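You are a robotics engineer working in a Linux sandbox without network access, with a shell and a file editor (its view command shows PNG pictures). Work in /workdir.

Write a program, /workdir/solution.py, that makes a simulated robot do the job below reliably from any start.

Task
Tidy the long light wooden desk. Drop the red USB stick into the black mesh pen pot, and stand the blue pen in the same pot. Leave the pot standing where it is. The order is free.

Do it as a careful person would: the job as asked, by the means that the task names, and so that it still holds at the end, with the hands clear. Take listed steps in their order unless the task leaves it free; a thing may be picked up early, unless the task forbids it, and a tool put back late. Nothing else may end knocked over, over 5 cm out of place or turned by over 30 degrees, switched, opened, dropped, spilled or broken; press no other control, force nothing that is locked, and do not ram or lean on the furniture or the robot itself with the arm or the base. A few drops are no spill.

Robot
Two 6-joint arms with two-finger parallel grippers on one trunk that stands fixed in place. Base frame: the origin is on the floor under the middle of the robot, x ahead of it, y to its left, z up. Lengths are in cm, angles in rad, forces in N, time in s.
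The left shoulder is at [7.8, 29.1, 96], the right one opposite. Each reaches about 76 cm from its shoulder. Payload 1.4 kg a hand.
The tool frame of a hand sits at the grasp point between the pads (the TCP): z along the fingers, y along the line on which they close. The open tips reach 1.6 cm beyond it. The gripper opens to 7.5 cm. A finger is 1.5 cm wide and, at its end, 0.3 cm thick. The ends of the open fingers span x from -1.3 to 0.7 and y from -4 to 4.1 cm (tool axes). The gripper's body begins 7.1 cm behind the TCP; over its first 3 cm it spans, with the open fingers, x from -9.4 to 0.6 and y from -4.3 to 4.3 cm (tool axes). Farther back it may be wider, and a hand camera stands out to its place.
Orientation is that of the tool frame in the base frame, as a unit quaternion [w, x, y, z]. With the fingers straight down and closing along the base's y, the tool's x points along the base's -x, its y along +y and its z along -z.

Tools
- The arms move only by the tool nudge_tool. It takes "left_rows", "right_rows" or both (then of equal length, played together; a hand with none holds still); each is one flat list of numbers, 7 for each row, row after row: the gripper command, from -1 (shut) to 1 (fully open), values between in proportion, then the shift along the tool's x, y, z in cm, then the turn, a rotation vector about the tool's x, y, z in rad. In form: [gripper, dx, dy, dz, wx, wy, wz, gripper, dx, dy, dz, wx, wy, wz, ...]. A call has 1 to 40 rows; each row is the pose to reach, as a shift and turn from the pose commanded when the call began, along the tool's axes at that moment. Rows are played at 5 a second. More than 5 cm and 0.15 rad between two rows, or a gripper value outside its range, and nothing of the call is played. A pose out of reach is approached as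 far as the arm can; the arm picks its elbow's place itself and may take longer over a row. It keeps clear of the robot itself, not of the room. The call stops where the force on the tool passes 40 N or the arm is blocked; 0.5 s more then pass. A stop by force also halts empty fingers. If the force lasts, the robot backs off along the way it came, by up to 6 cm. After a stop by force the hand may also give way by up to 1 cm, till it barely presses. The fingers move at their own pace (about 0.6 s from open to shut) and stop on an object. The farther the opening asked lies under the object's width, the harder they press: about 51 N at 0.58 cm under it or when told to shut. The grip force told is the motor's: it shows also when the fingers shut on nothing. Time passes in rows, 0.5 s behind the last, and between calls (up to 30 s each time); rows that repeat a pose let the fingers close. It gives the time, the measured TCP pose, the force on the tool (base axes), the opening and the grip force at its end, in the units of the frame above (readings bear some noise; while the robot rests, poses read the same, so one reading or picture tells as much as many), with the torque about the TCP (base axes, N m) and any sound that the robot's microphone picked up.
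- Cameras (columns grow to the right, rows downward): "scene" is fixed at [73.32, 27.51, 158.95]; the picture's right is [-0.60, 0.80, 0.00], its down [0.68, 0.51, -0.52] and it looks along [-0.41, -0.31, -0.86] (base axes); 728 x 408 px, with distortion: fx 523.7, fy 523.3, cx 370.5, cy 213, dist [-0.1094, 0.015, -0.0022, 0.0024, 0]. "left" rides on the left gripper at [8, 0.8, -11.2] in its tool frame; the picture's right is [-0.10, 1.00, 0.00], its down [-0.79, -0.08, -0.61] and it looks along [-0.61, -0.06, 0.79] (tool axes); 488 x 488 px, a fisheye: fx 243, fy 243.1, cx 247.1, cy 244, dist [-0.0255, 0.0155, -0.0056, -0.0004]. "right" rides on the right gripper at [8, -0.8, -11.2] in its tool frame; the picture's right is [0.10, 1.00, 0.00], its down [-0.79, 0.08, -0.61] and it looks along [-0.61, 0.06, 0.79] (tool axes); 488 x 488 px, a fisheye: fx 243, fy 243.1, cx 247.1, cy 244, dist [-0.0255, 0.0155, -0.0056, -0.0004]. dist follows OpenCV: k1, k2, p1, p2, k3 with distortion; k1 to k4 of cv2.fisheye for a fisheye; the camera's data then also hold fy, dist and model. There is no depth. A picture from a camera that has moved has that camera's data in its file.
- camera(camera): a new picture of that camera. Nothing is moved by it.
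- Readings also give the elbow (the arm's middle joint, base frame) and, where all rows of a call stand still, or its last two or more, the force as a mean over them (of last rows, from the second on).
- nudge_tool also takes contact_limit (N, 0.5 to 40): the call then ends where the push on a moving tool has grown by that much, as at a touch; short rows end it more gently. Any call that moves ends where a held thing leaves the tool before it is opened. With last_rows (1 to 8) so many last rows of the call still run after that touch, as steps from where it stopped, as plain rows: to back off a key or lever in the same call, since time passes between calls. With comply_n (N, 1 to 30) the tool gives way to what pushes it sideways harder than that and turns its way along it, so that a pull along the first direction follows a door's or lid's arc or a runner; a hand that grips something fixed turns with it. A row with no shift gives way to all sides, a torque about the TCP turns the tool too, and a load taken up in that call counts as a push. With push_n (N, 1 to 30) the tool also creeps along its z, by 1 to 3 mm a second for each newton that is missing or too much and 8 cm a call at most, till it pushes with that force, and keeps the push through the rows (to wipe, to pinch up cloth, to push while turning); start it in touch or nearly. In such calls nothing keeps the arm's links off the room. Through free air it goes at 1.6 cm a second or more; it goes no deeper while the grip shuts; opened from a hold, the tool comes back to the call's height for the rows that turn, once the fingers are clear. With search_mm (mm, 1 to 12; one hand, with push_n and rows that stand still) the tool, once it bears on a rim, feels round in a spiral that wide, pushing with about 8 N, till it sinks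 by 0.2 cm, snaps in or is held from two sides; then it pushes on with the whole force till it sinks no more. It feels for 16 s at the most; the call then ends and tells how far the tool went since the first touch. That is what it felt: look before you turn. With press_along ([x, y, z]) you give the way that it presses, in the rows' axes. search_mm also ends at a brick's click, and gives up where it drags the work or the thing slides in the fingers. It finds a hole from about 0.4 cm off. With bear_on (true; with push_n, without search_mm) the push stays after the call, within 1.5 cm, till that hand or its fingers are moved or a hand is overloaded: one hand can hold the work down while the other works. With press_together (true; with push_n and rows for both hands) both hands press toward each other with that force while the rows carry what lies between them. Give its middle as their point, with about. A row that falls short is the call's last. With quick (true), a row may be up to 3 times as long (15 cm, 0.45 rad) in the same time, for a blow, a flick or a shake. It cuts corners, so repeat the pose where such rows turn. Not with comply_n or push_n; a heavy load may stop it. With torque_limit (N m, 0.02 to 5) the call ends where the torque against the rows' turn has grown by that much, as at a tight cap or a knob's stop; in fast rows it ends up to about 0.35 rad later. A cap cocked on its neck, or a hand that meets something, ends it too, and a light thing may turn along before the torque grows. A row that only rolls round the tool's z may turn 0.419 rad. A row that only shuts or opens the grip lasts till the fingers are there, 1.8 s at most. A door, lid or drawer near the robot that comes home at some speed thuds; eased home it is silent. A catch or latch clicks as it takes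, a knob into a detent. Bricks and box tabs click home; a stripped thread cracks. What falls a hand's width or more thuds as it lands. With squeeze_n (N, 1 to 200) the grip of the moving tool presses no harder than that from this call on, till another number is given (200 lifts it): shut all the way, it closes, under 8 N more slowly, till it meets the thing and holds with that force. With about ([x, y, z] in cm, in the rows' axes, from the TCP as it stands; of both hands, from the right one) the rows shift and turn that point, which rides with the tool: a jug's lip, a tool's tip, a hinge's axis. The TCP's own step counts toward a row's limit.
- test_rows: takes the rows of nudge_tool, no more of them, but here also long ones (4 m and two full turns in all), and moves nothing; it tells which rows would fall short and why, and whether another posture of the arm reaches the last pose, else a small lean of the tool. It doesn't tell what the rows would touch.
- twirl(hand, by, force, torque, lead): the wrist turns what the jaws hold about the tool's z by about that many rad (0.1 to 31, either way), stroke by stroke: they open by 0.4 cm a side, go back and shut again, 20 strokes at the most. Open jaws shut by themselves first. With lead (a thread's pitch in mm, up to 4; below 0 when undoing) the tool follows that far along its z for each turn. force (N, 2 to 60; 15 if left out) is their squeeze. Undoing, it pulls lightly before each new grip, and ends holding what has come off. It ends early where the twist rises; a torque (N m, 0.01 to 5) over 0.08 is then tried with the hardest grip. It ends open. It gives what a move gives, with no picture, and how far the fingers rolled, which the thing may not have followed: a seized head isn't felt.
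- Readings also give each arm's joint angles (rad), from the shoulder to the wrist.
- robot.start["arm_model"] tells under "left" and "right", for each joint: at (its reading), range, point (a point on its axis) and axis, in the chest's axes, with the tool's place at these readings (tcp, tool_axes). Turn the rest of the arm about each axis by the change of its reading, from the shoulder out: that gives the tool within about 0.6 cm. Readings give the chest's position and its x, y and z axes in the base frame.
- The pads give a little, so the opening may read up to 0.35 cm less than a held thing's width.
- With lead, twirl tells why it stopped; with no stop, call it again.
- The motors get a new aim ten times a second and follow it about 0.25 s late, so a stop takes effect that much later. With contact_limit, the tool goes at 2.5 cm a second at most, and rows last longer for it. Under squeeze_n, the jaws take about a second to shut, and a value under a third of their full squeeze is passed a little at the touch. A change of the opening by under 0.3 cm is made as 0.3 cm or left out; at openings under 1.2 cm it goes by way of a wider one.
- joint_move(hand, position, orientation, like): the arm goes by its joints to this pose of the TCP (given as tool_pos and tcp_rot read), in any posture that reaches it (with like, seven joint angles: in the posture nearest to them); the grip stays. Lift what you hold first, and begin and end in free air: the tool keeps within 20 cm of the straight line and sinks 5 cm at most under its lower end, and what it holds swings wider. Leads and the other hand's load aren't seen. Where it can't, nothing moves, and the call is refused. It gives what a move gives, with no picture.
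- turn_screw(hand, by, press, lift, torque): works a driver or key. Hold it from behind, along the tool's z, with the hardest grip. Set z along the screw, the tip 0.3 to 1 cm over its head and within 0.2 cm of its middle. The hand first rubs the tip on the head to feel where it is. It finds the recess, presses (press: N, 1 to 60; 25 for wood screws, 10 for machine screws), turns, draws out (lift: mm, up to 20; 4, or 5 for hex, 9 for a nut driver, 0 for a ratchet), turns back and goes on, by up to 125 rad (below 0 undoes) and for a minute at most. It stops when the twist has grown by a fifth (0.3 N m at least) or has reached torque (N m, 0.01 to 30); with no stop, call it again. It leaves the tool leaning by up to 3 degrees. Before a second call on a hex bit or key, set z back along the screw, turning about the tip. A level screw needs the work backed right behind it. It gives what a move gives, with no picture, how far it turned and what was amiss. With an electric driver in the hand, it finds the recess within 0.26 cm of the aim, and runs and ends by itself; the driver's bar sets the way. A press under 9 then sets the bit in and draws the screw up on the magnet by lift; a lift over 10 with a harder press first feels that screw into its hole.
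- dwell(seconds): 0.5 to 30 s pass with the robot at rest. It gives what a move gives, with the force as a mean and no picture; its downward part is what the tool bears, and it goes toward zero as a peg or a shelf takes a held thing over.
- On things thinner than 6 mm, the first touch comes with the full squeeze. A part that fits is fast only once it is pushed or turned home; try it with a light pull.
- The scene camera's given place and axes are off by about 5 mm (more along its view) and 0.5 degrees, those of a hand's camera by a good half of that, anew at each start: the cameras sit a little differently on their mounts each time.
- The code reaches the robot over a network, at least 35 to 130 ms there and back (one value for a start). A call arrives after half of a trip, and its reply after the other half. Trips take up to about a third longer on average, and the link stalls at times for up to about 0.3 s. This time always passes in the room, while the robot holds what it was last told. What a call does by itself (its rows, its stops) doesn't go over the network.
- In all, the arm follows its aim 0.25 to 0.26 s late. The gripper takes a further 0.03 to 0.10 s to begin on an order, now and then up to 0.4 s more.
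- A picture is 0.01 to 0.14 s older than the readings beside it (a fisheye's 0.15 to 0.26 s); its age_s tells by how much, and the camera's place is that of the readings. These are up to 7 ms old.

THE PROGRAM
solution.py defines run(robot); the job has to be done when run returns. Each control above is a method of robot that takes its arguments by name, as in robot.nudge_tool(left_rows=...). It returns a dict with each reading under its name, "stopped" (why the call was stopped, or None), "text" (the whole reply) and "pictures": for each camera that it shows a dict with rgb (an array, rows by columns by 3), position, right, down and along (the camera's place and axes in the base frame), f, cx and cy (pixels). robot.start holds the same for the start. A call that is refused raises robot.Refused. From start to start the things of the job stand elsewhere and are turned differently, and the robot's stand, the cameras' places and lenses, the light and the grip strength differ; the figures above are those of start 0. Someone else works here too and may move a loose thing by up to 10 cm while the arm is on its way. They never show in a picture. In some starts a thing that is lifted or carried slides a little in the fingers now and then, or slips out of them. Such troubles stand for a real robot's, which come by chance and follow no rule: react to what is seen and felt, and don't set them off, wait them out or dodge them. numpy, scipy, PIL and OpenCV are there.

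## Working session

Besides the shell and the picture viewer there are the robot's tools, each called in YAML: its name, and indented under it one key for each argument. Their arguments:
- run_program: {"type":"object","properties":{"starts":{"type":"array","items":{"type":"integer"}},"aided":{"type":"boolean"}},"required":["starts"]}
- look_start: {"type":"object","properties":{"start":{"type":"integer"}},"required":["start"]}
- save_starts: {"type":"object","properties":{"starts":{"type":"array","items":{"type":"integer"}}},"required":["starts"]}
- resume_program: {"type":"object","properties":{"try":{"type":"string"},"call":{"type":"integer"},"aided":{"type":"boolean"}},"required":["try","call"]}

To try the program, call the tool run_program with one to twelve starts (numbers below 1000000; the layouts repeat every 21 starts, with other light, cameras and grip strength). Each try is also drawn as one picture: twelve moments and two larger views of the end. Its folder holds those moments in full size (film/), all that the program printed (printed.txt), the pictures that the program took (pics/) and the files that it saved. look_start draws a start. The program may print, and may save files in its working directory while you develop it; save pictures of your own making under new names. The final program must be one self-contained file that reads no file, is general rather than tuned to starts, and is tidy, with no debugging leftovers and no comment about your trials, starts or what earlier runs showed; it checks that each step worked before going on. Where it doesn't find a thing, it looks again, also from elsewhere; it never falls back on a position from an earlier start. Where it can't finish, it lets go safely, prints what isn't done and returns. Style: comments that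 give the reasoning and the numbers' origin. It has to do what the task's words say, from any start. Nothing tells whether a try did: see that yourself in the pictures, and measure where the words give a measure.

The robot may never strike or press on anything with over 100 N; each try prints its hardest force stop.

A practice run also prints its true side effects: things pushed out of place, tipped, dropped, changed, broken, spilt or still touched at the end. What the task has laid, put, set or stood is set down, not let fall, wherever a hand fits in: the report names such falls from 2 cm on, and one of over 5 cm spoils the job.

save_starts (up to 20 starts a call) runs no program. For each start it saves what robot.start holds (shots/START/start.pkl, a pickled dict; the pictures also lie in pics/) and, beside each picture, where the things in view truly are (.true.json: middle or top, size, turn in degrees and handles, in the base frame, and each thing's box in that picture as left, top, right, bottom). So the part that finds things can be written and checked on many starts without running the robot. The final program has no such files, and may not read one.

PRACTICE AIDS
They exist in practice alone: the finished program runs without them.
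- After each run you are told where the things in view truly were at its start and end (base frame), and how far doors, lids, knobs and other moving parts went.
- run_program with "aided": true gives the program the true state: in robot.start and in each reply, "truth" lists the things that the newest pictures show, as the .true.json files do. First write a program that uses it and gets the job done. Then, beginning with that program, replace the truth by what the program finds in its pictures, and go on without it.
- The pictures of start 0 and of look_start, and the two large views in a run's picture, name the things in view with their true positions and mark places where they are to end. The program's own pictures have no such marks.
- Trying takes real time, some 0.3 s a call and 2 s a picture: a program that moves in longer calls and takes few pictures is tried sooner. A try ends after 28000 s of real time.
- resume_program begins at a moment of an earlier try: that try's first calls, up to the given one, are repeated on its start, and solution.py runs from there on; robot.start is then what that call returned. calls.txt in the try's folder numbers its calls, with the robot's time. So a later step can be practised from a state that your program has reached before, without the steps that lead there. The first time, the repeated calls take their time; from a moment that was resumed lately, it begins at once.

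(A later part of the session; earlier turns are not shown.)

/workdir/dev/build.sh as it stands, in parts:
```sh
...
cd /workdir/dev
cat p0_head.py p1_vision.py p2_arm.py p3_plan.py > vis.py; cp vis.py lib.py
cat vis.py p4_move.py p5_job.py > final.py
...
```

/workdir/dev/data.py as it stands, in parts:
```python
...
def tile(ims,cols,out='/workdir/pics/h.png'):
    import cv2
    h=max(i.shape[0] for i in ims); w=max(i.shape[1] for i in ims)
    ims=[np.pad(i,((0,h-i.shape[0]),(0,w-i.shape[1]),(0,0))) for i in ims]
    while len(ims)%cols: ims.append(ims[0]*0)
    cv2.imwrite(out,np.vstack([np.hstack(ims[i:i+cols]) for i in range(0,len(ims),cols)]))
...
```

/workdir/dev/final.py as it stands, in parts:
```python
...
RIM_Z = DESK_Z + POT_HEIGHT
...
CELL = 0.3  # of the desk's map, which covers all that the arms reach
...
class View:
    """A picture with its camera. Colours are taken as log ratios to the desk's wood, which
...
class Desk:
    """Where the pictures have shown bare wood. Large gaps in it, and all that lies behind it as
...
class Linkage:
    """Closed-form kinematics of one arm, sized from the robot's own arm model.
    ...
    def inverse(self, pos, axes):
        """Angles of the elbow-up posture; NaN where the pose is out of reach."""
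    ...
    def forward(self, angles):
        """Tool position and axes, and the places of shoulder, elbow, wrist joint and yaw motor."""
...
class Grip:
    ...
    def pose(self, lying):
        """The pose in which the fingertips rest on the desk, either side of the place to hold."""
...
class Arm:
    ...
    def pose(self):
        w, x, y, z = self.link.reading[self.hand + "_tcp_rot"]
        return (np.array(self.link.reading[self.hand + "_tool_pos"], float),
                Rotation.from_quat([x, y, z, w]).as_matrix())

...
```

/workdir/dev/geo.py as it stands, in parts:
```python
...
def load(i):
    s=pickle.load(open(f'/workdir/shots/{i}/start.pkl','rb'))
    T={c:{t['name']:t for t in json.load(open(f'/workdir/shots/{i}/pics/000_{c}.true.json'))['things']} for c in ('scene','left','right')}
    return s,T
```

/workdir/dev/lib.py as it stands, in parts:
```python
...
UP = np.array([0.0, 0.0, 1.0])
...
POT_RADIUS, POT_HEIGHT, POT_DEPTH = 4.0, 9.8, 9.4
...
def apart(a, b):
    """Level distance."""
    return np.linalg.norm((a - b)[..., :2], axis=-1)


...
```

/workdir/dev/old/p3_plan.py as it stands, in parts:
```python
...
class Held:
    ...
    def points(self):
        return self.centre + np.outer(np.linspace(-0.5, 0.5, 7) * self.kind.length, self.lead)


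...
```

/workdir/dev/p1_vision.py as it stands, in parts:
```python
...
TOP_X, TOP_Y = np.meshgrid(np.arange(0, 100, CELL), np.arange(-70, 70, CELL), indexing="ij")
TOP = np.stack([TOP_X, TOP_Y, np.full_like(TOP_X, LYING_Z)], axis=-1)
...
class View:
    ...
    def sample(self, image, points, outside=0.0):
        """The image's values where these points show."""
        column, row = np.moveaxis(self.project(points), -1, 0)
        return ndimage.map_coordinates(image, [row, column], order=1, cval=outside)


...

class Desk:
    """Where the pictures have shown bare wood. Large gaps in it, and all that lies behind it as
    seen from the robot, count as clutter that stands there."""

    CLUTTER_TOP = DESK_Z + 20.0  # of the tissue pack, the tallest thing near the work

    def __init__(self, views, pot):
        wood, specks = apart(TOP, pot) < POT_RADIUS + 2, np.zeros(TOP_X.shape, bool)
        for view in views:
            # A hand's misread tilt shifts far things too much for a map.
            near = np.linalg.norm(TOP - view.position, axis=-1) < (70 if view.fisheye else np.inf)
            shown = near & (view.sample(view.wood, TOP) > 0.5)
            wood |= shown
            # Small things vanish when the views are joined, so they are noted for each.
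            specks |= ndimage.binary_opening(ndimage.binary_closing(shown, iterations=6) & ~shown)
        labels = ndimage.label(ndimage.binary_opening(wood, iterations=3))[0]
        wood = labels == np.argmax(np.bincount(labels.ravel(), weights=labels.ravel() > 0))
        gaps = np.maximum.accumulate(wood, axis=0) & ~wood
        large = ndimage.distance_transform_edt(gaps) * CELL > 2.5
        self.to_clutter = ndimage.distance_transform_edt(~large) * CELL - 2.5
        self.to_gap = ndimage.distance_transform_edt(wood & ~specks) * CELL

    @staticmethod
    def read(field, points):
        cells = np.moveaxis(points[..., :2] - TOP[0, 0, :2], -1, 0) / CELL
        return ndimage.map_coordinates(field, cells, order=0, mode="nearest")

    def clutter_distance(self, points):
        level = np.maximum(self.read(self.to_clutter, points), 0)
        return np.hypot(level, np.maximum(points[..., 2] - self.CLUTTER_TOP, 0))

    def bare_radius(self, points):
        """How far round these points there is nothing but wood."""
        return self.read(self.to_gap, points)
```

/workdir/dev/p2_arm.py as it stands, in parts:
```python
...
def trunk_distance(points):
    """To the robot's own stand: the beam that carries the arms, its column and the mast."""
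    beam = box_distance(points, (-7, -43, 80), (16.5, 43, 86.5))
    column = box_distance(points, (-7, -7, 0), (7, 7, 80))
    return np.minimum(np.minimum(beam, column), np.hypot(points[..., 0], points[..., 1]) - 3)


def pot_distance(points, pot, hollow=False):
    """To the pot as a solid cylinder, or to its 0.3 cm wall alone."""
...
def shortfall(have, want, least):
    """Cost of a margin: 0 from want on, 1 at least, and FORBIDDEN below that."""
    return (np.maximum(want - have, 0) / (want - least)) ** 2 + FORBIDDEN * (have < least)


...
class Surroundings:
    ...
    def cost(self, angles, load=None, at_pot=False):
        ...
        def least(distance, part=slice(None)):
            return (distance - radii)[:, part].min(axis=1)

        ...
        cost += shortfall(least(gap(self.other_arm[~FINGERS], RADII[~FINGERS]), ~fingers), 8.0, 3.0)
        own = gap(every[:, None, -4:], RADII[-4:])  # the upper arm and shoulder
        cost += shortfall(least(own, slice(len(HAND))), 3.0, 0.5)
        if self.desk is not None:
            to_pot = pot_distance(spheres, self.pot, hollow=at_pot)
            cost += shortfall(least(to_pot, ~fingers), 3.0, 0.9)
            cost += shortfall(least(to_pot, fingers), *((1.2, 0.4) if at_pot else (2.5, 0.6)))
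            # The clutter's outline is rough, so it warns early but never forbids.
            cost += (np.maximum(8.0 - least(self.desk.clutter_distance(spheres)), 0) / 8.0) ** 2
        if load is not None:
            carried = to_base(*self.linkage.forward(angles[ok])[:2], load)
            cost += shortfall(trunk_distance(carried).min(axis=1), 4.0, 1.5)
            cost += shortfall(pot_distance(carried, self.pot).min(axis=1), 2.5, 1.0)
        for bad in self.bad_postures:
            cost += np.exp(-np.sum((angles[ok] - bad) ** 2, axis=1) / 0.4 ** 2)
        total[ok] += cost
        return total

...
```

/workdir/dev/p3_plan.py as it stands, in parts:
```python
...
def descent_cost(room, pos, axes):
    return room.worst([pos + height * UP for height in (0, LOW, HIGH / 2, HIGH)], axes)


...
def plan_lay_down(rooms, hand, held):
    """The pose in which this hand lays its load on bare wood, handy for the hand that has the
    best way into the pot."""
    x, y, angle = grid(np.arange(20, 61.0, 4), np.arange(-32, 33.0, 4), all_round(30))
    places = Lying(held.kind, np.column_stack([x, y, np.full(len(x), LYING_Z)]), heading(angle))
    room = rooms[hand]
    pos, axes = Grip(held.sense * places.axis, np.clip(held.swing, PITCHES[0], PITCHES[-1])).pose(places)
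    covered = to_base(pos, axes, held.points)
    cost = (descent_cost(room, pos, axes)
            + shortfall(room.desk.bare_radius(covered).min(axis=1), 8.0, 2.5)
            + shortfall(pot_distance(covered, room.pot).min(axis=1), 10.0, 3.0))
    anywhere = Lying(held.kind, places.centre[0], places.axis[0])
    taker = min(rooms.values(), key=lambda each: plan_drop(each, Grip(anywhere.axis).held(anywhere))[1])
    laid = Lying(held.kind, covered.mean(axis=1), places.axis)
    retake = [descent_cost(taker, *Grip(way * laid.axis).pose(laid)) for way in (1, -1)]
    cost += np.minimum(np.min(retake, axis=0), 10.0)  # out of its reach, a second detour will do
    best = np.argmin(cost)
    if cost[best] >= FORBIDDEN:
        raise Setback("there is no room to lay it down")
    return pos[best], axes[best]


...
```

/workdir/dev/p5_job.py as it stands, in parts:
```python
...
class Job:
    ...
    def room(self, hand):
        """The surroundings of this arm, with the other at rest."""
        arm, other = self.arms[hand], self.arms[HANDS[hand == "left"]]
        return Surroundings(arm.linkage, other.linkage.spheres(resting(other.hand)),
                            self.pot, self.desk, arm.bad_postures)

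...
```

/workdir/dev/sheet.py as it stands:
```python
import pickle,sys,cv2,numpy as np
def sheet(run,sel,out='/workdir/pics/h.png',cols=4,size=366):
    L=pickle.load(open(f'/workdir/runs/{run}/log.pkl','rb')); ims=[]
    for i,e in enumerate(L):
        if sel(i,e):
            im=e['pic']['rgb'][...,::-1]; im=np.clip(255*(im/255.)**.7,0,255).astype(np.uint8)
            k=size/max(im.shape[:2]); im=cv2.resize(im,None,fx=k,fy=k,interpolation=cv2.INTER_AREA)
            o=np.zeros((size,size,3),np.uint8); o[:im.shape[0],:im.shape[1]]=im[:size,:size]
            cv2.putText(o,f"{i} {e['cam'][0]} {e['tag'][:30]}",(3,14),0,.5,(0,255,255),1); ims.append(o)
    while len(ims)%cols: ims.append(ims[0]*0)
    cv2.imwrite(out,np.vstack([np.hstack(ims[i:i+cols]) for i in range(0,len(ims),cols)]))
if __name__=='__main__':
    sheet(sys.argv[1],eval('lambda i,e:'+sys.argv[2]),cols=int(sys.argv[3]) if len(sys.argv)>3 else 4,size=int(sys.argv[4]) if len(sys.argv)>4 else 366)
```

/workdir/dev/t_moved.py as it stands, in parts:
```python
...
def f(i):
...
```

```bash
cd /workdir/dev && ls /workdir/runs/012_start128 /workdir/runs/012_start128/film; cat data.py | head -50; python - <<'E'
import pickle,numpy as np,base
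import final as F
S,M=pickle.load(open('/workdir/runs/012_start128/scores.pkl','rb'))
L=pickle.load(open('/workdir/runs/012_start128/log.pkl','rb'))
st=pickle.load(open('/workdir/shots/2/start.pkl','rb'))
lk=F.Linkage(st['arm_model']['left'],np.array(st['chest position']))
for n,h,r in M:
    if r['stopped']:
        p,R=base.pose(r,h); a=lk.inverse(p,R); _,_,pts=lk.forward(a)
        print(r['time'],p,'elbow',r['left_elbow'],[x.round(1) for x in pts], 'x',R[:,0].round(2))
E
cat /workdir/shots/2/pics/*scene.true.json | head -c 3000
```

```text
/workdir/runs/012_start128:
calls.txt
film
film.png
log.pkl
pics
printed.txt
scores.pkl
solution.py

/workdir/runs/012_start128/film:
00_0s.png
01_23s.png
02_45s.png
03_68s.png
04_101s.png
05_136s.png
06_164s.png
07_215s.png
08_274s.png
09_334s.png
10_398s.png
11_499s.png
import pickle,glob,json,numpy as np
def logs(pat='00[5-9]_*'):
    for d in sorted(glob.glob('/workdir/runs/'+pat)):
        try: L=pickle.load(open(d+'/log.pkl','rb'))
        except Exception: continue
        for i,e in enumerate(L):
            e['id']=d.split('/')[-1].replace('start','s')+f':{i}'; yield e
def shots():
    import geo
    for i in range(40):
        s,T=geo.load(i); t={}
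        for c in T: t.update(T[c])
        for c,p in s['pictures'].items(): yield dict(id=f'shot{i}{c[0]}',tag='start',cam=c,pic=p,truth=t,seen=T[c],reading=s)
def tile(ims,cols,out='/workdir/pics/h.png'):
    import cv2
    h=max(i.shape[0] for i in ims); w=max(i.shape[1] for i in ims)
    ims=[np.pad(i,((0,h-i.shape[0]),(0,w-i.shape[1]),(0,0))) for i in ims]
    while len(ims)%cols: ims.append(ims[0]*0)
    cv2.imwrite(out,np.vstack([np.hstack(ims[i:i+cols]) for i in range(0,len(ims),cols)]))
def bright(rgb,g=.7): return np.ascontiguousarray(np.clip(255*(rgb[...,::-1]/255.)**g,0,255).astype(np.uint8))
414.7 [34.24 41.73 90.22] elbow [15.29, 34.29, 121.1] [array([ 7.8, 30.9, 96. ]), array([ 15.3,  34.3, 121.1]), array([ 37.4,  44.5, 114.3]), array([ 43.3,  47.3, 107. ])] x [-0.75 -0.67 -0.01]
422.0 [33.41 43.73 96.95] elbow [14.2, 34.79, 121.32] [array([ 7.7, 31. , 96. ]), array([ 14.3,  34.8, 121.3]), array([ 36. ,  47.6, 120.9]), array([ 41.7,  50.9, 113.5])] x [-0.73 -0.68  0.01]
428.6 [33.38 43.9  89.09] elbow [16.29, 36.19, 120.39] [array([ 7.7, 31. , 96. ]), array([ 16.3,  36.2, 120.4]), array([ 36.9,  48.5, 112.8]), array([ 42.2,  51.7, 105.1])] x [-0.78 -0.63  0.06]
436.2 [35.58 45.22 95.77] elbow [17.49, 37.19, 119.71] [array([ 7.7, 31.1, 96. ]), array([ 17.5,  37.2, 119.7]), array([ 38.9,  50.6, 119.3]), array([ 44. ,  53.8, 111.5])] x [-0.62 -0.78  0.09]
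443.7 [35.72 44.88 87.62] elbow [20.2, 37.99, 118.2] [array([ 7.7, 31. , 96. ]), array([ 20.2,  38.1, 118.2]), array([ 41.2,  50. , 110.9]), array([ 45.9,  52.7, 102.7])] x [-0.64 -0.76  0.13]
{"time_s": 0.0, "things": [{"name": "usb stick", "centre": [55.9, -15.9, 70.4], "size": [5.8, 1.8, 0.9], "yaw": 25.0, "tilt": 0, "foot_top_z": [70.0, 70.9], "box": [462, 223, 482, 241]}, {"name": "pen pot", "centre": [42.1, -2.3, 74.9], "size": [8.0, 8.0, 9.8], "yaw": 173.0, "tilt": 0, "foot_top_z": [70.0, 79.8], "box": [384, 163, 420, 214]}, {"name": "pen", "centre": [33.3, 15.6, 70.5], "size": [14.2, 1.2, 1.0], "yaw": -80.0, "tilt": 0, "foot_top_z": [70.0, 71.0], "box": [337, 135, 359, 172]}, {"name": "thick old television", "centre": [67.7, 32.8, 99.0], "size": [80.0, 21.0, 58.0], "yaw": -40.0, "tilt": 0, "foot_top_z": [70.0, 128.0], "box": [317, -19, 655, 133]}]}
```

```bash
cd /workdir/dev && python sheet.py 012_start128 "i>=44" 5 300; python -c "
import pickle
L=pickle.load(open('/workdir/runs/012_start128/log.pkl','rb'))
for i,e in enumerate(L): print(i,e['cam'],e['tag'][:50],e['reading']['time'])
" | tail -40
```

```text
48 right look<look_closely<locate<put_in_pot 242.8
49 right look<look_closely<locate<put_in_pot 247.0
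50 right look<look_closely<locate<put_in_pot 253.9
51 right look<look_closely<locate<put_in_pot 256.3
52 right look<look_closely<locate<put_in_pot 259.8
53 right look<look_closely<locate<put_in_pot 262.5
54 right look<look_closely<locate<put_in_pot 266.9
55 right look<look_closely<locate<put_in_pot 273.9
56 right look<look_closely<locate<put_in_pot 276.3
57 right look<look_closely<locate<put_in_pot 279.6
58 right look<look_closely<locate<put_in_pot 282.3
59 right look<look_closely<locate<put_in_pot 286.6
60 right look<look_closely<locate<put_in_pot 293.4
61 right look<look_closely<locate<put_in_pot 295.8
62 right look<look_closely<locate<put_in_pot 299.1
63 right look<look_closely<locate<put_in_pot 301.8
64 right look<look_closely<locate<put_in_pot 306.2
65 right look<look_closely<locate<put_in_pot 313.1
66 scene locate<put_in_pot<run<run 316.6
67 left locate<put_in_pot<run<run 316.6
68 left look<hover<pick<put_in_pot 325.2
69 left look<pick<put_in_pot<run 329.8
70 left look<check_hold<place<put_in_pot 342.1
71 left look<look_closely<locate<put_in_pot 369.1
72 left look<hover<pick<put_in_pot 373.5
73 left look<pick<put_in_pot<run 376.8
74 left look<check_hold<place<put_in_pot 389.0
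75 left look<look_closely<locate<put_in_pot 412.3
76 left look<look_closely<locate<put_in_pot 417.6
77 left look<look_closely<locate<put_in_pot 424.9
78 left look<look_closely<locate<put_in_pot 431.3
79 left look<look_closely<locate<put_in_pot 439.5
80 left look<look_closely<locate<put_in_pot 448.2
81 left look<hover<pick<put_in_pot 452.5
82 left look<pick<put_in_pot<run 455.5
83 left look<check_hold<place<put_in_pot 468.4
84 left look<place<put_in_pot<run 474.9
85 left look<check_hold<place<put_in_pot 478.3
86 left look<place<put_in_pot<run 481.2
87 left look<look_closely<shows_in_pot<put_in_pot 495.1
```

```bash
cd /workdir/dev && cat geo.py t_desk.py t_plan.py t_moved.py; python - <<'E'
import geo
for i in range(21):
    s,T=geo.load(i); t={}
    for c in T: t.update(T[c])
    print(i,'; '.join(f"{n[:9]} {v['centre'][:2]} {v['yaw']:.0f}" for n,v in t.items()))
names={}
for i in range(21):
    s,T=geo.load(i)
    for c in T:
        for n,v in T[c].items(): names[n]=v['size']
print(names)
E
```

```text
import numpy as np, cv2, pickle, json
from scipy.spatial.transform import Rotation as Rot
class Cam:
    def __init__(s,p):
        s.p=np.array(p['position'],float); s.R=np.column_stack([p['right'],p['down'],p['along']]).astype(float)
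        s.f=np.array([p['f'],p.get('fy',p['f'])]); s.c=np.array([p['cx'],p['cy']]); s.k=np.array(p['dist'],float); s.fish=p['model']=='fisheye'
        s.rgb=p.get('rgb')
    def project(s,P):
        q=(np.asarray(P,float)-s.p)@s.R
        x,y,z=q[...,0],q[...,1],q[...,2]; k=s.k
        if s.fish:
            r=np.hypot(x,y)+1e-9; t=np.arctan2(r,z); t2=t*t
            g=t*(1+t2*(k[0]+t2*(k[1]+t2*(k[2]+t2*k[3]))))/r
            u,v=x*g,y*g
        else:
            x,y=x/z,y/z; r2=x*x+y*y; g=1+r2*(k[0]+r2*(k[1]+r2*k[4]))
            u=x*g+2*k[2]*x*y+k[3]*(r2+2*x*x); v=y*g+k[2]*(r2+2*y*y)+2*k[3]*x*y
        return np.stack([u,v],-1)*s.f+s.c
    def rays(s,px):
        px=np.asarray(px,float); sh=px.shape[:-1]
        K=np.array([[s.f[0],0,s.c[0]],[0,s.f[1],s.c[1]],[0,0,1]])
        if s.fish:
            m=(px.reshape(-1,2)-s.c)/s.f; rd=np.linalg.norm(m,axis=1)+1e-9; t=rd.copy();k=s.k
            for _ in range(8): t2=t*t; t=rd/(1+t2*(k[0]+t2*(k[1]+t2*(k[2]+t2*k[3]))))
            d=np.column_stack([m*(np.sin(t)/rd)[:,None],np.cos(t)])
        else:
            m=cv2.undistortPoints(px.reshape(-1,1,2),K,s.k).reshape(-1,2); d=np.column_stack([m,np.ones(len(m))]); d/=np.linalg.norm(d,axis=1,keepdims=True)
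        return (d@s.R.T).reshape(*sh,3)
    def plane(s,px,z):
        d=s.rays(px); return s.p+d*((z-s.p[2])/d[...,2])[...,None]
def load(i):
    s=pickle.load(open(f'/workdir/shots/{i}/start.pkl','rb'))
    T={c:{t['name']:t for t in json.load(open(f'/workdir/shots/{i}/pics/000_{c}.true.json'))['things']} for c in ('scene','left','right')}
    return s,T
import data,numpy as np,sys,cv2,itertools
from vis import *
ims=[]
for run,es in itertools.groupby(data.logs('00[56]*'),key=lambda e:e['id'].split(':')[0]):
    es=[e for e in es if e['tag'] in('start','survey')]; V=[View(e['pic']) for e in es]; t=es[-1]['truth']
    T=np.array(t['pen pot']['centre']); T[2]=RIM_Z
    out=''
    for e,v in zip(es,V):
        r,s=find_pot(v); out+=f" | {e['cam'][0]} {s:.1f} {np.linalg.norm(r-T):4.1f}"
    print(run,out)
    D=Desk(V,T); im=np.zeros(D.to_gap.shape+(3,),np.uint8); im[D.to_gap>0]=(90,150,170); im[D.to_clutter<0]=(0,0,200)
    for n,x in t.items():
        c=x.get('centre') or x.get('middle')
        if c: cv2.circle(im,(int((c[1]+70)/CELL),int(c[0]/CELL)),5,(255,255,0) if n in('pen','usb stick','pen pot') else (0,255,0),-1)
    im=np.ascontiguousarray(im[::-1,::-1]); cv2.putText(im,run,(3,14),0,.5,(0,255,255),1); ims.append(im)
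data.tile(ims,4)
S=[]
for e in data.shots():
    if e['cam']=='scene':
        T=np.array(e['truth']['pen pot']['centre']); T[2]=RIM_Z; r,s=find_pot(View(e['pic'])); S.append((round(s,2),round(np.linalg.norm(r-T),1),e['id']))
print(sorted(S)[:6],max(s[1] for s in S))
from final import *
from geo import load
import base,time,sys
class R: pass
def job_for(i):
    s,T=load(i); r=R(); r.start=s; j=Job(r); T=T['scene']
    j.pot=np.array([*T['pen pot']['centre'][:2],RIM_Z]); j.desk=Desk([View(p) for p in s['pictures'].values()],j.pot)
    return j,T
if __name__=='__main__':
  for i in range(21):
    j,T=job_for(i); rs=j.rooms(); t=time.time(); o=[]
    for k,n in ((USB,'usb stick'),(PEN,'pen')):
        ly=Lying(k,np.array(T[n]['centre']),heading(np.radians(T[n]['yaw'])))
        h,g=plan_grip(rs,ly); ax,c=plan_drop(rs[h],g.held(ly)); dc=descent_cost(rs[h],*[a[None] for a in g.pose(ly)])[0]
        o.append(f"{h[0]} s{g.sense(ly):.0f} p{np.degrees(g.pitch):.0f} sd{np.degrees(g.side):.0f} sk{np.degrees(g.skew):.0f} sl{g.slide} c{dc:.2f} (drop {c:.2f} tilt {np.degrees(np.arccos(-ax[2,2])):.0f})")
    t1=time.time(); p=plan_lay_down(rs,h,g.held(ly))
    print(i,' | '.join(o),f'{t1-t:.1f}s lay',p[0].round(1))
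from t_plan import *
from multiprocessing import Pool
def f(i):
    j,T=job_for(i); rs=j.rooms(); rng=np.random.default_rng(i); out=[]
    for k,n in ((USB,'usb stick'),(PEN,'pen')):
        c=0
        while c<12:
            ly=Lying(k,np.array(T[n]['centre'])+rng.uniform(5,10)*heading(rng.uniform(0,6.3)),heading(np.radians(T[n]['yaw']+rng.uniform(-30,30))))
            pts=ly.centre+np.outer(np.linspace(-.5,.5,9)*k.length,ly.axis)
            if (apart(pts,j.pot)<4+k.width/2+.5).any(): continue
            if (j.desk.bare_radius(pts)<=0).mean()>.3: continue
            c+=1
            try: h,g=plan_grip(rs,ly); cost=descent_cost(rs[h],*[a[None] for a in g.pose(ly)])[0]; dr=plan_drop(rs[h],g.held(ly))[1]
            except Setback: g=None
            out.append((i,k.name,ly.centre[:2].round(1).tolist(),round(float(np.degrees(np.arctan2(ly.axis[1],ly.axis[0])))),round(float(apart(pts,j.pot).min()),1),None if g is None else (h[0],round(float(cost),1),round(float(dr),1),round(np.degrees(g.pitch)),round(np.degrees(g.side)),round(np.degrees(g.skew)),float(g.slide))))
    return out
if __name__=='__main__':
    R=sum(Pool().map(f,range(21)),[])
    for k in(USB,PEN):
        rs=[r for r in R if r[1]==k.name]; print(k.name,len(rs),'none',sum(r[5] is None for r in rs),'skew',sum(r[5] is not None and r[5][5]!=0 for r in rs))
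        for r in rs:
            if r[5] is None or r[5][1]>1.5 or r[5][2]>100 or abs(r[5][4])>20: print('  ',r)
0 usb stick [45.0, -11.7] 57; pen pot [54.7, 7.9] 107; pen [36.2, 13.9] -40
1 usb stick [56.8, -26.3] 45; pen pot [37.5, -10.0] 11; pen [52.7, 3.9] 126
2 usb stick [55.9, -15.9] 25; pen pot [42.1, -2.3] 173; pen [33.3, 15.6] -80; thick old [67.7, 32.8] -40
3 usb stick [51.1, -13.4] -25; pen pot [39.0, -6.9] -57; pen [23.5, 7.3] -8; aa batter [51.9, -24.0] 45
4 usb stick [57.6, -26.2] -69; pen pot [61.2, -3.0] -98; pen [40.9, 2.6] 15
5 usb stick [47.5, -4.4] 54; pen pot [37.5, -11.4] 154; pen [20.5, 9.9] 118; thick old [67.7, 32.7] -40
6 usb stick [56.8, -29.3] -179; pen pot [46.1, -16.0] 7; pen [34.2, -2.7] -11
7 usb stick [51.8, -15.4] -7; pen pot [41.5, -0.2] -51; pen [39.2, 12.7] 78
8 usb stick [53.7, -16.6] -24; pen pot [52.3, -4.4] 50; pen [34.1, 20.5] 81; thick old [67.7, 32.7] -40
9 usb stick [57.2, -24.5] -94; pen pot [50.1, -9.0] -147; pen [43.1, 10.7] 6
10 usb stick [56.1, -11.4] -39; pen pot [57.0, 4.2] 99; pen [36.6, 4.9] -41
11 usb stick [59.6, -12.2] -50; pen pot [45.0, -0.6] -25; pen [31.5, 3.2] 76
12 usb stick [56.3, -10.9] -5; pen pot [53.0, -0.9] -6; pen [62.0, 12.6] 116
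13 usb stick [41.7, -3.3] -80; pen pot [37.7, 5.4] 33; pen [25.1, 5.7] 46; aa batter [54.5, -11.6] 45
14 usb stick [49.7, -1.6] -107; pen pot [31.7, -3.3] 34; pen [28.0, 15.8] 36; pink plas [29.4, 53.4] 53; thick old [74.7, 25.7] -40
15 usb stick [55.2, -12.3] 17; pen pot [41.4, -6.0] 9; pen [26.1, 16.8] -41; aa batter [54.1, -21.8] 45
16 usb stick [51.8, -2.6] 14; pen pot [35.0, 5.7] -130; pen [26.9, 20.9] -64; thick old [71.2, 36.3] -40; pink plas [25.8, 64.0] 53
17 usb stick [45.0, -21.0] 132; pen pot [40.3, -2.4] 104; pen [32.8, 10.5] -165; aa batter [62.0, -19.2] 45
18 usb stick [44.3, -23.8] -118; pen pot [32.3, -13.5] -123; pen [24.7, -0.8] 15; aa batter [35.3, -45.0] 0
19 usb stick [59.1, -16.8] 108; pen pot [45.3, -10.1] 131; pen [46.8, 8.1] -133
20 usb stick [58.5, -22.1] -67; pen pot [46.7, 3.5] -12; pen [33.3, 19.7] 2
{'usb stick': [5.8, 1.8, 0.9], 'pen pot': [8.0, 8.0, 9.8], 'pen': [14.2, 1.2, 1.0], 'thick old television': [80.0, 21.0, 58.0], 'aa battery': [5.0, 1.4, 1.5], 'pink plastic box': [12.0, 19.0, 11.0]}
```

View /workdir/runs/012_start128/film/10_398s.png

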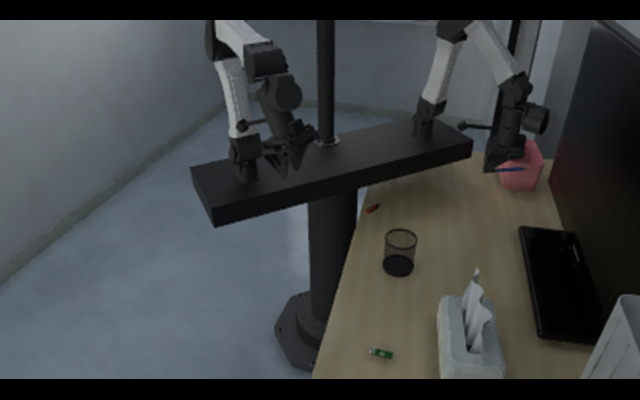

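```bash
cd /workdir/dev && cat > t_map.py <<'E'
import data,numpy as np,sys,cv2,pickle,glob,geo
from final import *
ims=[]
for d in sorted(glob.glob('/workdir/runs/'+sys.argv[1])):
    L=pickle.load(open(d+'/log.pkl','rb')); n=int(d.split('start')[-1])
    es=[e for e in L if e['tag'].startswith('survey') or (e['tag']=='start' and e['cam']=='scene')]
    V=[View(e['pic']) for e in es]; s,T=geo.load(n%21); t={}
    for c in T: t.update(T[c])
    P=np.array(t['pen pot']['centre']); P[2]=RIM_Z
    D=Desk(V,P); im=np.zeros(D.to_gap.shape+(3,),np.uint8); im[D.to_gap>0]=(90,150,170); im[D.to_clutter<0]=(0,0,160)
    if hasattr(D,'to_tall'): im[D.to_tall<0]=(0,0,255)
    for nm,x in t.items():
        c=np.array(x['centre'][:2]); a=np.radians(x['yaw']); u=np.array([np.cos(a),np.sin(a)]); v=np.array([-u[1],u[0]])
        pts=np.array([c+u*x['size'][0]/2*i+v*x['size'][1]/2*j for i,j in((1,1),(1,-1),(-1,-1),(-1,1))])
        cv2.polylines(im,[np.int32(np.column_stack([(pts[:,1]+70)/CELL,pts[:,0]/CELL]))],True,(255,255,0) if nm in('pen','usb stick','pen pot') else (0,255,0),1)
    im=np.ascontiguousarray(im[::-1,::-1]); cv2.putText(im,f'{n} L{n%21}',(3,14),0,.5,(0,255,255),1); ims.append(im)
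data.tile(ims,4)
E
python t_map.py '01[01]*'
```

```text
(no output)
```

View /workdir/pics/h.png

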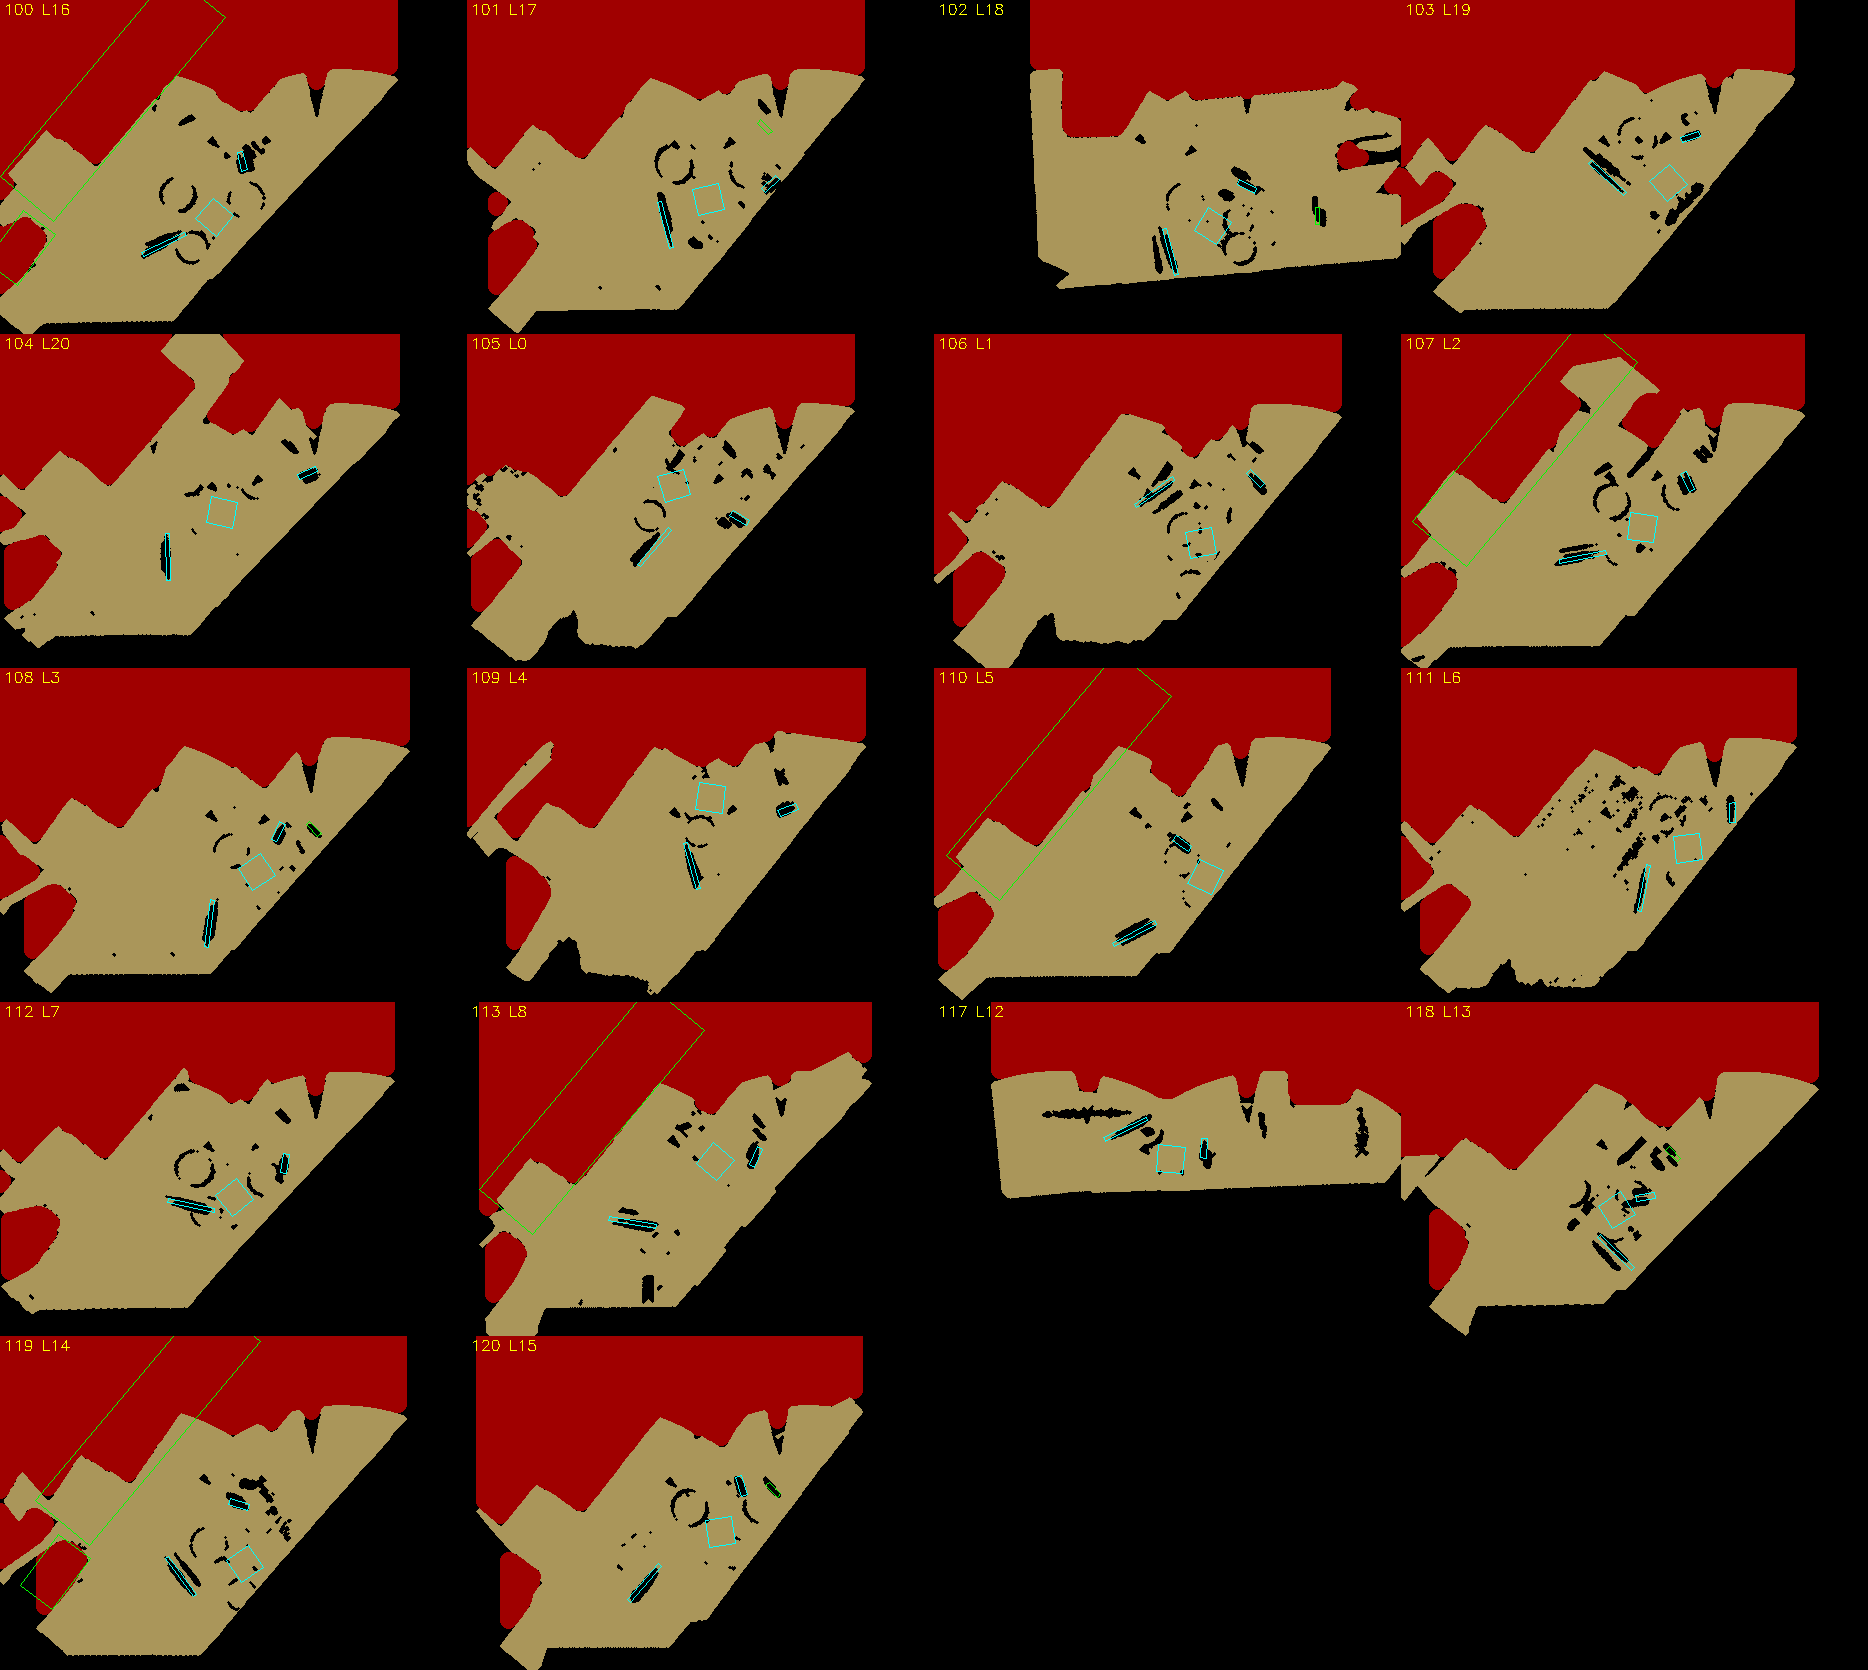

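```bash
cd /workdir/dev && python - <<'E'
import pickle,glob,numpy as np,geo,base
for d in sorted(glob.glob('/workdir/runs/01[0-2]*')):
    S,M=pickle.load(open(d+'/scores.pkl','rb')); n=int(d.split('start')[-1]); s,T=geo.load(n%21); T=T['scene']
    out=[]
    for k,nm in (('USB stick','usb stick'),('pen','pen')):
        seq=[np.array(b[:2]) for f,kk,sc,i,b in S if f.startswith('find_lying') and kk==k and sc>0.6]
        c=np.array(T[nm]['centre'][:2]); path=[c]
        for p in seq:
            if np.linalg.norm(p-path[-1])>4.5: path.append(p)
        out.append(' > '.join(str(p.round(0).astype(int).tolist()) for p in path))
    print(d[-12:],' | '.join(out))
E
nproc; time python t_moved.py
```

```text
2
USB stick 252 none 0 skew 11
   (8, 'USB stick', [59.9, -23.0], -31, 17.9, ('r', 2.0, 0.5, -15, -6, 0, 0.0))
   (8, 'USB stick', [55.7, -11.0], -5, 6.4, ('r', 3.1, 0.4, -10, -18, 0, 0.0))
   (8, 'USB stick', [55.8, -12.0], -30, 6.2, ('r', 2.5, 0.3, 0, -12, 0, 0.0))
   (8, 'USB stick', [59.2, -12.8], -32, 8.2, ('r', 2.5, 0.4, -5, -18, 0, 0.0))
   (8, 'USB stick', [61.0, -9.8], -31, 7.3, ('r', 2.5, 0.5, -20, -18, 20, 0.0))
   (10, 'USB stick', [60.8, -18.4], -43, 20.7, ('r', 1.7, 0.9, -25, -6, 0, 0.0))
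   (10, 'USB stick', [60.7, -20.0], -49, 22.1, ('r', 1.7, 0.4, 20, 6, 0, 0.0))
   (10, 'USB stick', [62.0, -3.7], -24, 7.2, ('r', 1.4, 0.8, -20, -24, 0, 0.0))
   (15, 'USB stick', [45.8, -10.4], 45, 6.3, ('r', 1.3, 0.5, -15, -24, 0, 0.0))
   (16, 'USB stick', [55.4, 5.7], 26, 17.8, ('l', 1.6, 0.5, -25, 0, 0, 0.0))
   (16, 'USB stick', [57.1, 4.7], 42, 20.2, ('l', 1.8, 0.2, 10, -6, 0, 0.0))
   (16, 'USB stick', [59.5, -7.8], 42, 27.2, ('r', 1.6, 0.5, -25, 6, 0, 0.0))
   (20, 'USB stick', [64.0, -22.5], -55, 28.3, ('r', 1.8, 0.2, 15, 6, 0, 0.0))
pen 252 none 4 skew 19
   (1, 'pen', [55.9, 12.3], 144, 28.8, ('l', 0.2, 203.3, -5, 0, 0, 9.6))
   (1, 'pen', [58.4, 11.9], 125, 29.7, ('l', 2.1, 0.0, 10, 6, -20, 0.0))
   (1, 'pen', [61.2, 7.4], 146, 27.9, ('l', 0.1, 204.4, -20, 0, 0, 9.6))
   (3, 'pen', [27.2, -0.3], -12, 7.1, ('r', 0.2, 202.1, 15, 0, 0, 9.6))
   (3, 'pen', [25.8, -1.3], -35, 7.5, ('r', 0.3, 202.1, 5, 0, 0, 9.6))
   (3, 'pen', [27.4, 2.6], -30, 8.1, ('r', 0.0, 202.0, 10, 0, 0, 9.6))
   (5, 'pen', [12.4, 12.5], 136, 27.6, None)
   (5, 'pen', [13.0, 9.5], 102, 26.9, None)
   (5, 'pen', [12.3, 11.7], 101, 28.8, None)
   (5, 'pen', [14.6, 15.6], 136, 28.3, None)
   (12, 'pen', [63.1, 18.9], 143, 21.9, ('l', 0.2, 203.2, -15, -6, 0, 9.6))
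   (12, 'pen', [70.3, 10.0], 91, 17.8, ('l', 1.5, 425.1, -45, -18, 20, 4.8))
   (12, 'pen', [67.7, 9.5], 135, 17.8, ('l', 0.0, 416.4, -35, -6, 0, 9.6))
   (12, 'pen', [71.2, 10.5], 100, 20.0, ('l', 0.5, 423.5, -40, -18, 20, 9.6))
   (18, 'pen', [24.1, -6.2], -15, 5.7, ('r', 1.2, 202.4, 5, -12, 0, 9.6))
   (20, 'pen', [36.3, 28.9], 4, 26.0, ('l', 2.2, 0.0, 10, 0, 0, 0.0))Traceback (most recent call last):
  File "<stdin>", line 3, in <module>
FileNotFoundError: [Errno 2] No such file or directory: '/workdir/runs/010_start100/scores.pkl'

real	2m53.853s
user	4m53.372s
sys	0m11.433s
```

```bash
cd /workdir/dev && python - <<'E'
import pickle,glob,numpy as np,geo,base
for d in sorted(glob.glob('/workdir/runs/01[1-2]*')):
    S,M=pickle.load(open(d+'/scores.pkl','rb')); n=int(d.split('start')[-1]); s,T=geo.load(n%21); T=T['scene']
    out=[]
    for k,nm in (('USB stick','usb stick'),('pen','pen')):
        seq=[np.array(b[:2]) for f,kk,sc,i,b in S if f.startswith('find_lying') and kk==k and sc>0.6]
        c=np.array(T[nm]['centre'][:2]); path=[c]
        for p in seq:
            if np.linalg.norm(p-path[-1])>4.5: path.append(p)
        out.append(' > '.join(str(p.round(0).astype(int).tolist()) for p in path))
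    print(d[-12:],' | '.join(out))
E
cat /workdir/runs/011*/printed.txt | grep -v "in the pot\.$" | head -40
```

```text
011_start106 [57, -26] | [53, 4] > [58, 9]
011_start107 [56, -16] > [59, -11] | [33, 16] > [40, 13]
011_start108 [51, -13] | [24, 7]
011_start109 [58, -26] | [41, 3]
011_start110 [48, -4] | [20, 10]
011_start111 [57, -29] > [55, -23] | [34, -3]
011_start112 [52, -15] | [39, 13]
011_start113 [54, -17] | [34, 20]
011_start117 [56, -11] > [54, -15] | [62, 13] > [52, 26]
011_start118 [42, -3] | [25, 6]
011_start119 [50, -2] > [60, 1] | [28, 16]
011_start120 [55, -12] | [26, 17] > [22, 24]
012_start126 [45, -12] > [31, 8] | [36, 14] > [34, 32]
012_start127 [57, -26] > [37, 6] | [53, 4] > [31, 8]
012_start128 [56, -16] > [29, 4] > [21, 3] > [16, 6] | [33, 16] > [44, 26] > [35, 43]
012_start130 [58, -26] > [62, -29] > [45, -12] | [41, 3] > [30, 12]
012_start138 [56, -11] > [51, -24] | [62, 13] > [52, 26]
012_start144 [44, -24] > [49, -18] > [33, 16] > [33, 10] | [25, -1]
The pen: it was moved while the hand came down.
The pen: the fingers did not close on it.
The pen: the fingers did not close on it.
   [robot] 121.4 stopped in row 7 (left hand): the held thing left the tool; the commanded pose is now the measured one
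The pen: it slipped out of the fingers.
The pen: it is not over the middle of the pot.
The USB stick: it does not show under the hand.
   [robot] 86.2 stopped in row 19 (left hand): the held thing left the tool; the commanded pose is now the measured one
The pen: it slipped out of the fingers.
   [robot] 37.4 heard: thud
The USB stick: it was moved while the hand came down.
The USB stick: it was moved while the hand came down.
The pen: it needs another grip for the way into the pot.
The USB stick: it does not show under the hand.
The pen: it was moved while the hand came down.
```

```bash
cd /workdir/dev && cp p1_vision.py p2_arm.py p3_plan.py p4_move.py p5_job.py old/ && python - <<'E'
import re
s=open('p1_vision.py').read()
i=s.index('class Desk:')
s=s[:i]+'''class Desk:
    """Where the pictures have shown bare wood, kept as level distances from each cell.

    Large gaps in the wood, and all that lies behind it as seen from the robot, are clutter of
    unknown height. So are the bays between them that a 40 cm disc does not fit into: a screen
    overhangs its foot, and the hands' cameras see the wood beneath it."""

    def __init__(self, views, pot):
        def distance_to(cells):
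            return ndimage.distance_transform_edt(~cells) * CELL

        wood, specks = apart(TOP, pot) < POT_RADIUS + 2, np.zeros(TOP_X.shape, bool)
        for view in views:
            # A hand's misread tilt shifts far things too much for a map.
            near = np.linalg.norm(TOP - view.position, axis=-1) < (70 if view.fisheye else np.inf)
            shown = near & (view.sample(view.wood, TOP) > 0.5)
            wood |= shown
            if not view.fisheye:  # small things vanish when the views are joined
                specks |= ndimage.binary_opening(ndimage.binary_closing(shown, iterations=6) & ~shown)
        labels = ndimage.label(ndimage.binary_opening(wood, iterations=3))[0]
        wood = labels == np.argmax(np.bincount(labels.ravel(), weights=labels.ravel() > 0))
        gaps = np.maximum.accumulate(wood, axis=0) & ~wood
        cores = distance_to(~gaps) > 2.5
        self.to_clutter = 20.0 - distance_to(distance_to(cores) > 20.0 + 2.5)  # below 0 inside it
        self.to_edge = distance_to(~ndimage.binary_fill_holes(wood))
        self.to_speck = distance_to(specks | ~wood)

    @staticmethod
    def read(field, points):
        cells = np.moveaxis(points[..., :2] - TOP[0, 0, :2], -1, 0) / CELL
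        return ndimage.map_coordinates(field, cells, order=0, mode="nearest")
'''
open('p1_vision.py','w').write(s)

s=open('p2_arm.py').read()
s=s.replace('''            cost += (np.maximum(8.0 - least(self.desk.clutter_distance(spheres)), 0) / 8.0) ** 2
''','''            cost += (np.maximum(6.0 - least(Desk.read(self.desk.to_clutter, spheres)), 0) / 5.0) ** 2
''')
open('p2_arm.py','w').write(s)

s=open('p3_plan.py').read()
old=s[s.index('    cost = (descent_cost(room, pos, axes)\n            + shortfall(room.desk.bare'):s.index('    anywhere = Lying')]
new='''    to_speck, to_edge, to_clutter = (Desk.read(field, covered).min(axis=1) for field in (
        room.desk.to_speck, room.desk.to_edge, room.desk.to_clutter))
    to_trunk = trunk_distance(covered + 12.0 * UP).min(axis=1)  # at the beam's height
    # With 15 cm all round, it can still be taken if someone moves it by 10 cm.
    cost = (descent_cost(room, pos, axes) + shortfall(to_speck, 5.0, 2.5)
            + shortfall(pot_distance(covered, room.pot).min(axis=1), 10.0, 3.0)
            + (np.maximum(15.0 - np.minimum(np.minimum(to_edge, to_clutter), to_trunk), 0) / 7.0) ** 2)
'''
s=s.replace(old,new)
open('p3_plan.py','w').write(s)
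E
./build.sh; cat build.sh
python - <<'E'
import re
s=open('/workdir/dev/t_map.py').read()
s=s.replace("np.zeros(D.to_gap.shape+(3,),np.uint8); im[D.to_gap>0]=(90,150,170); im[D.to_clutter<0]=(0,0,160)","np.zeros(D.to_edge.shape+(3,),np.uint8); im[D.to_speck>0]=(90,150,170); im[D.to_clutter<0]=im[D.to_clutter<0]//3+np.uint8((0,0,120))")
open('/workdir/dev/t_map.py','w').write(s)
E
python t_map.py '01[01]*'
```

```text
#!/bin/sh
cd /workdir/dev
cat p0_head.py p1_vision.py p2_arm.py p3_plan.py > vis.py; cp vis.py lib.py
cat vis.py p4_move.py p5_job.py > final.py
if [ "$1" = final ]; then cp final.py ../solution.py; else cat final.py harness.py > ../solution.py; fi
python -m pyflakes final.py 2>/dev/null; python -c "import final"
```

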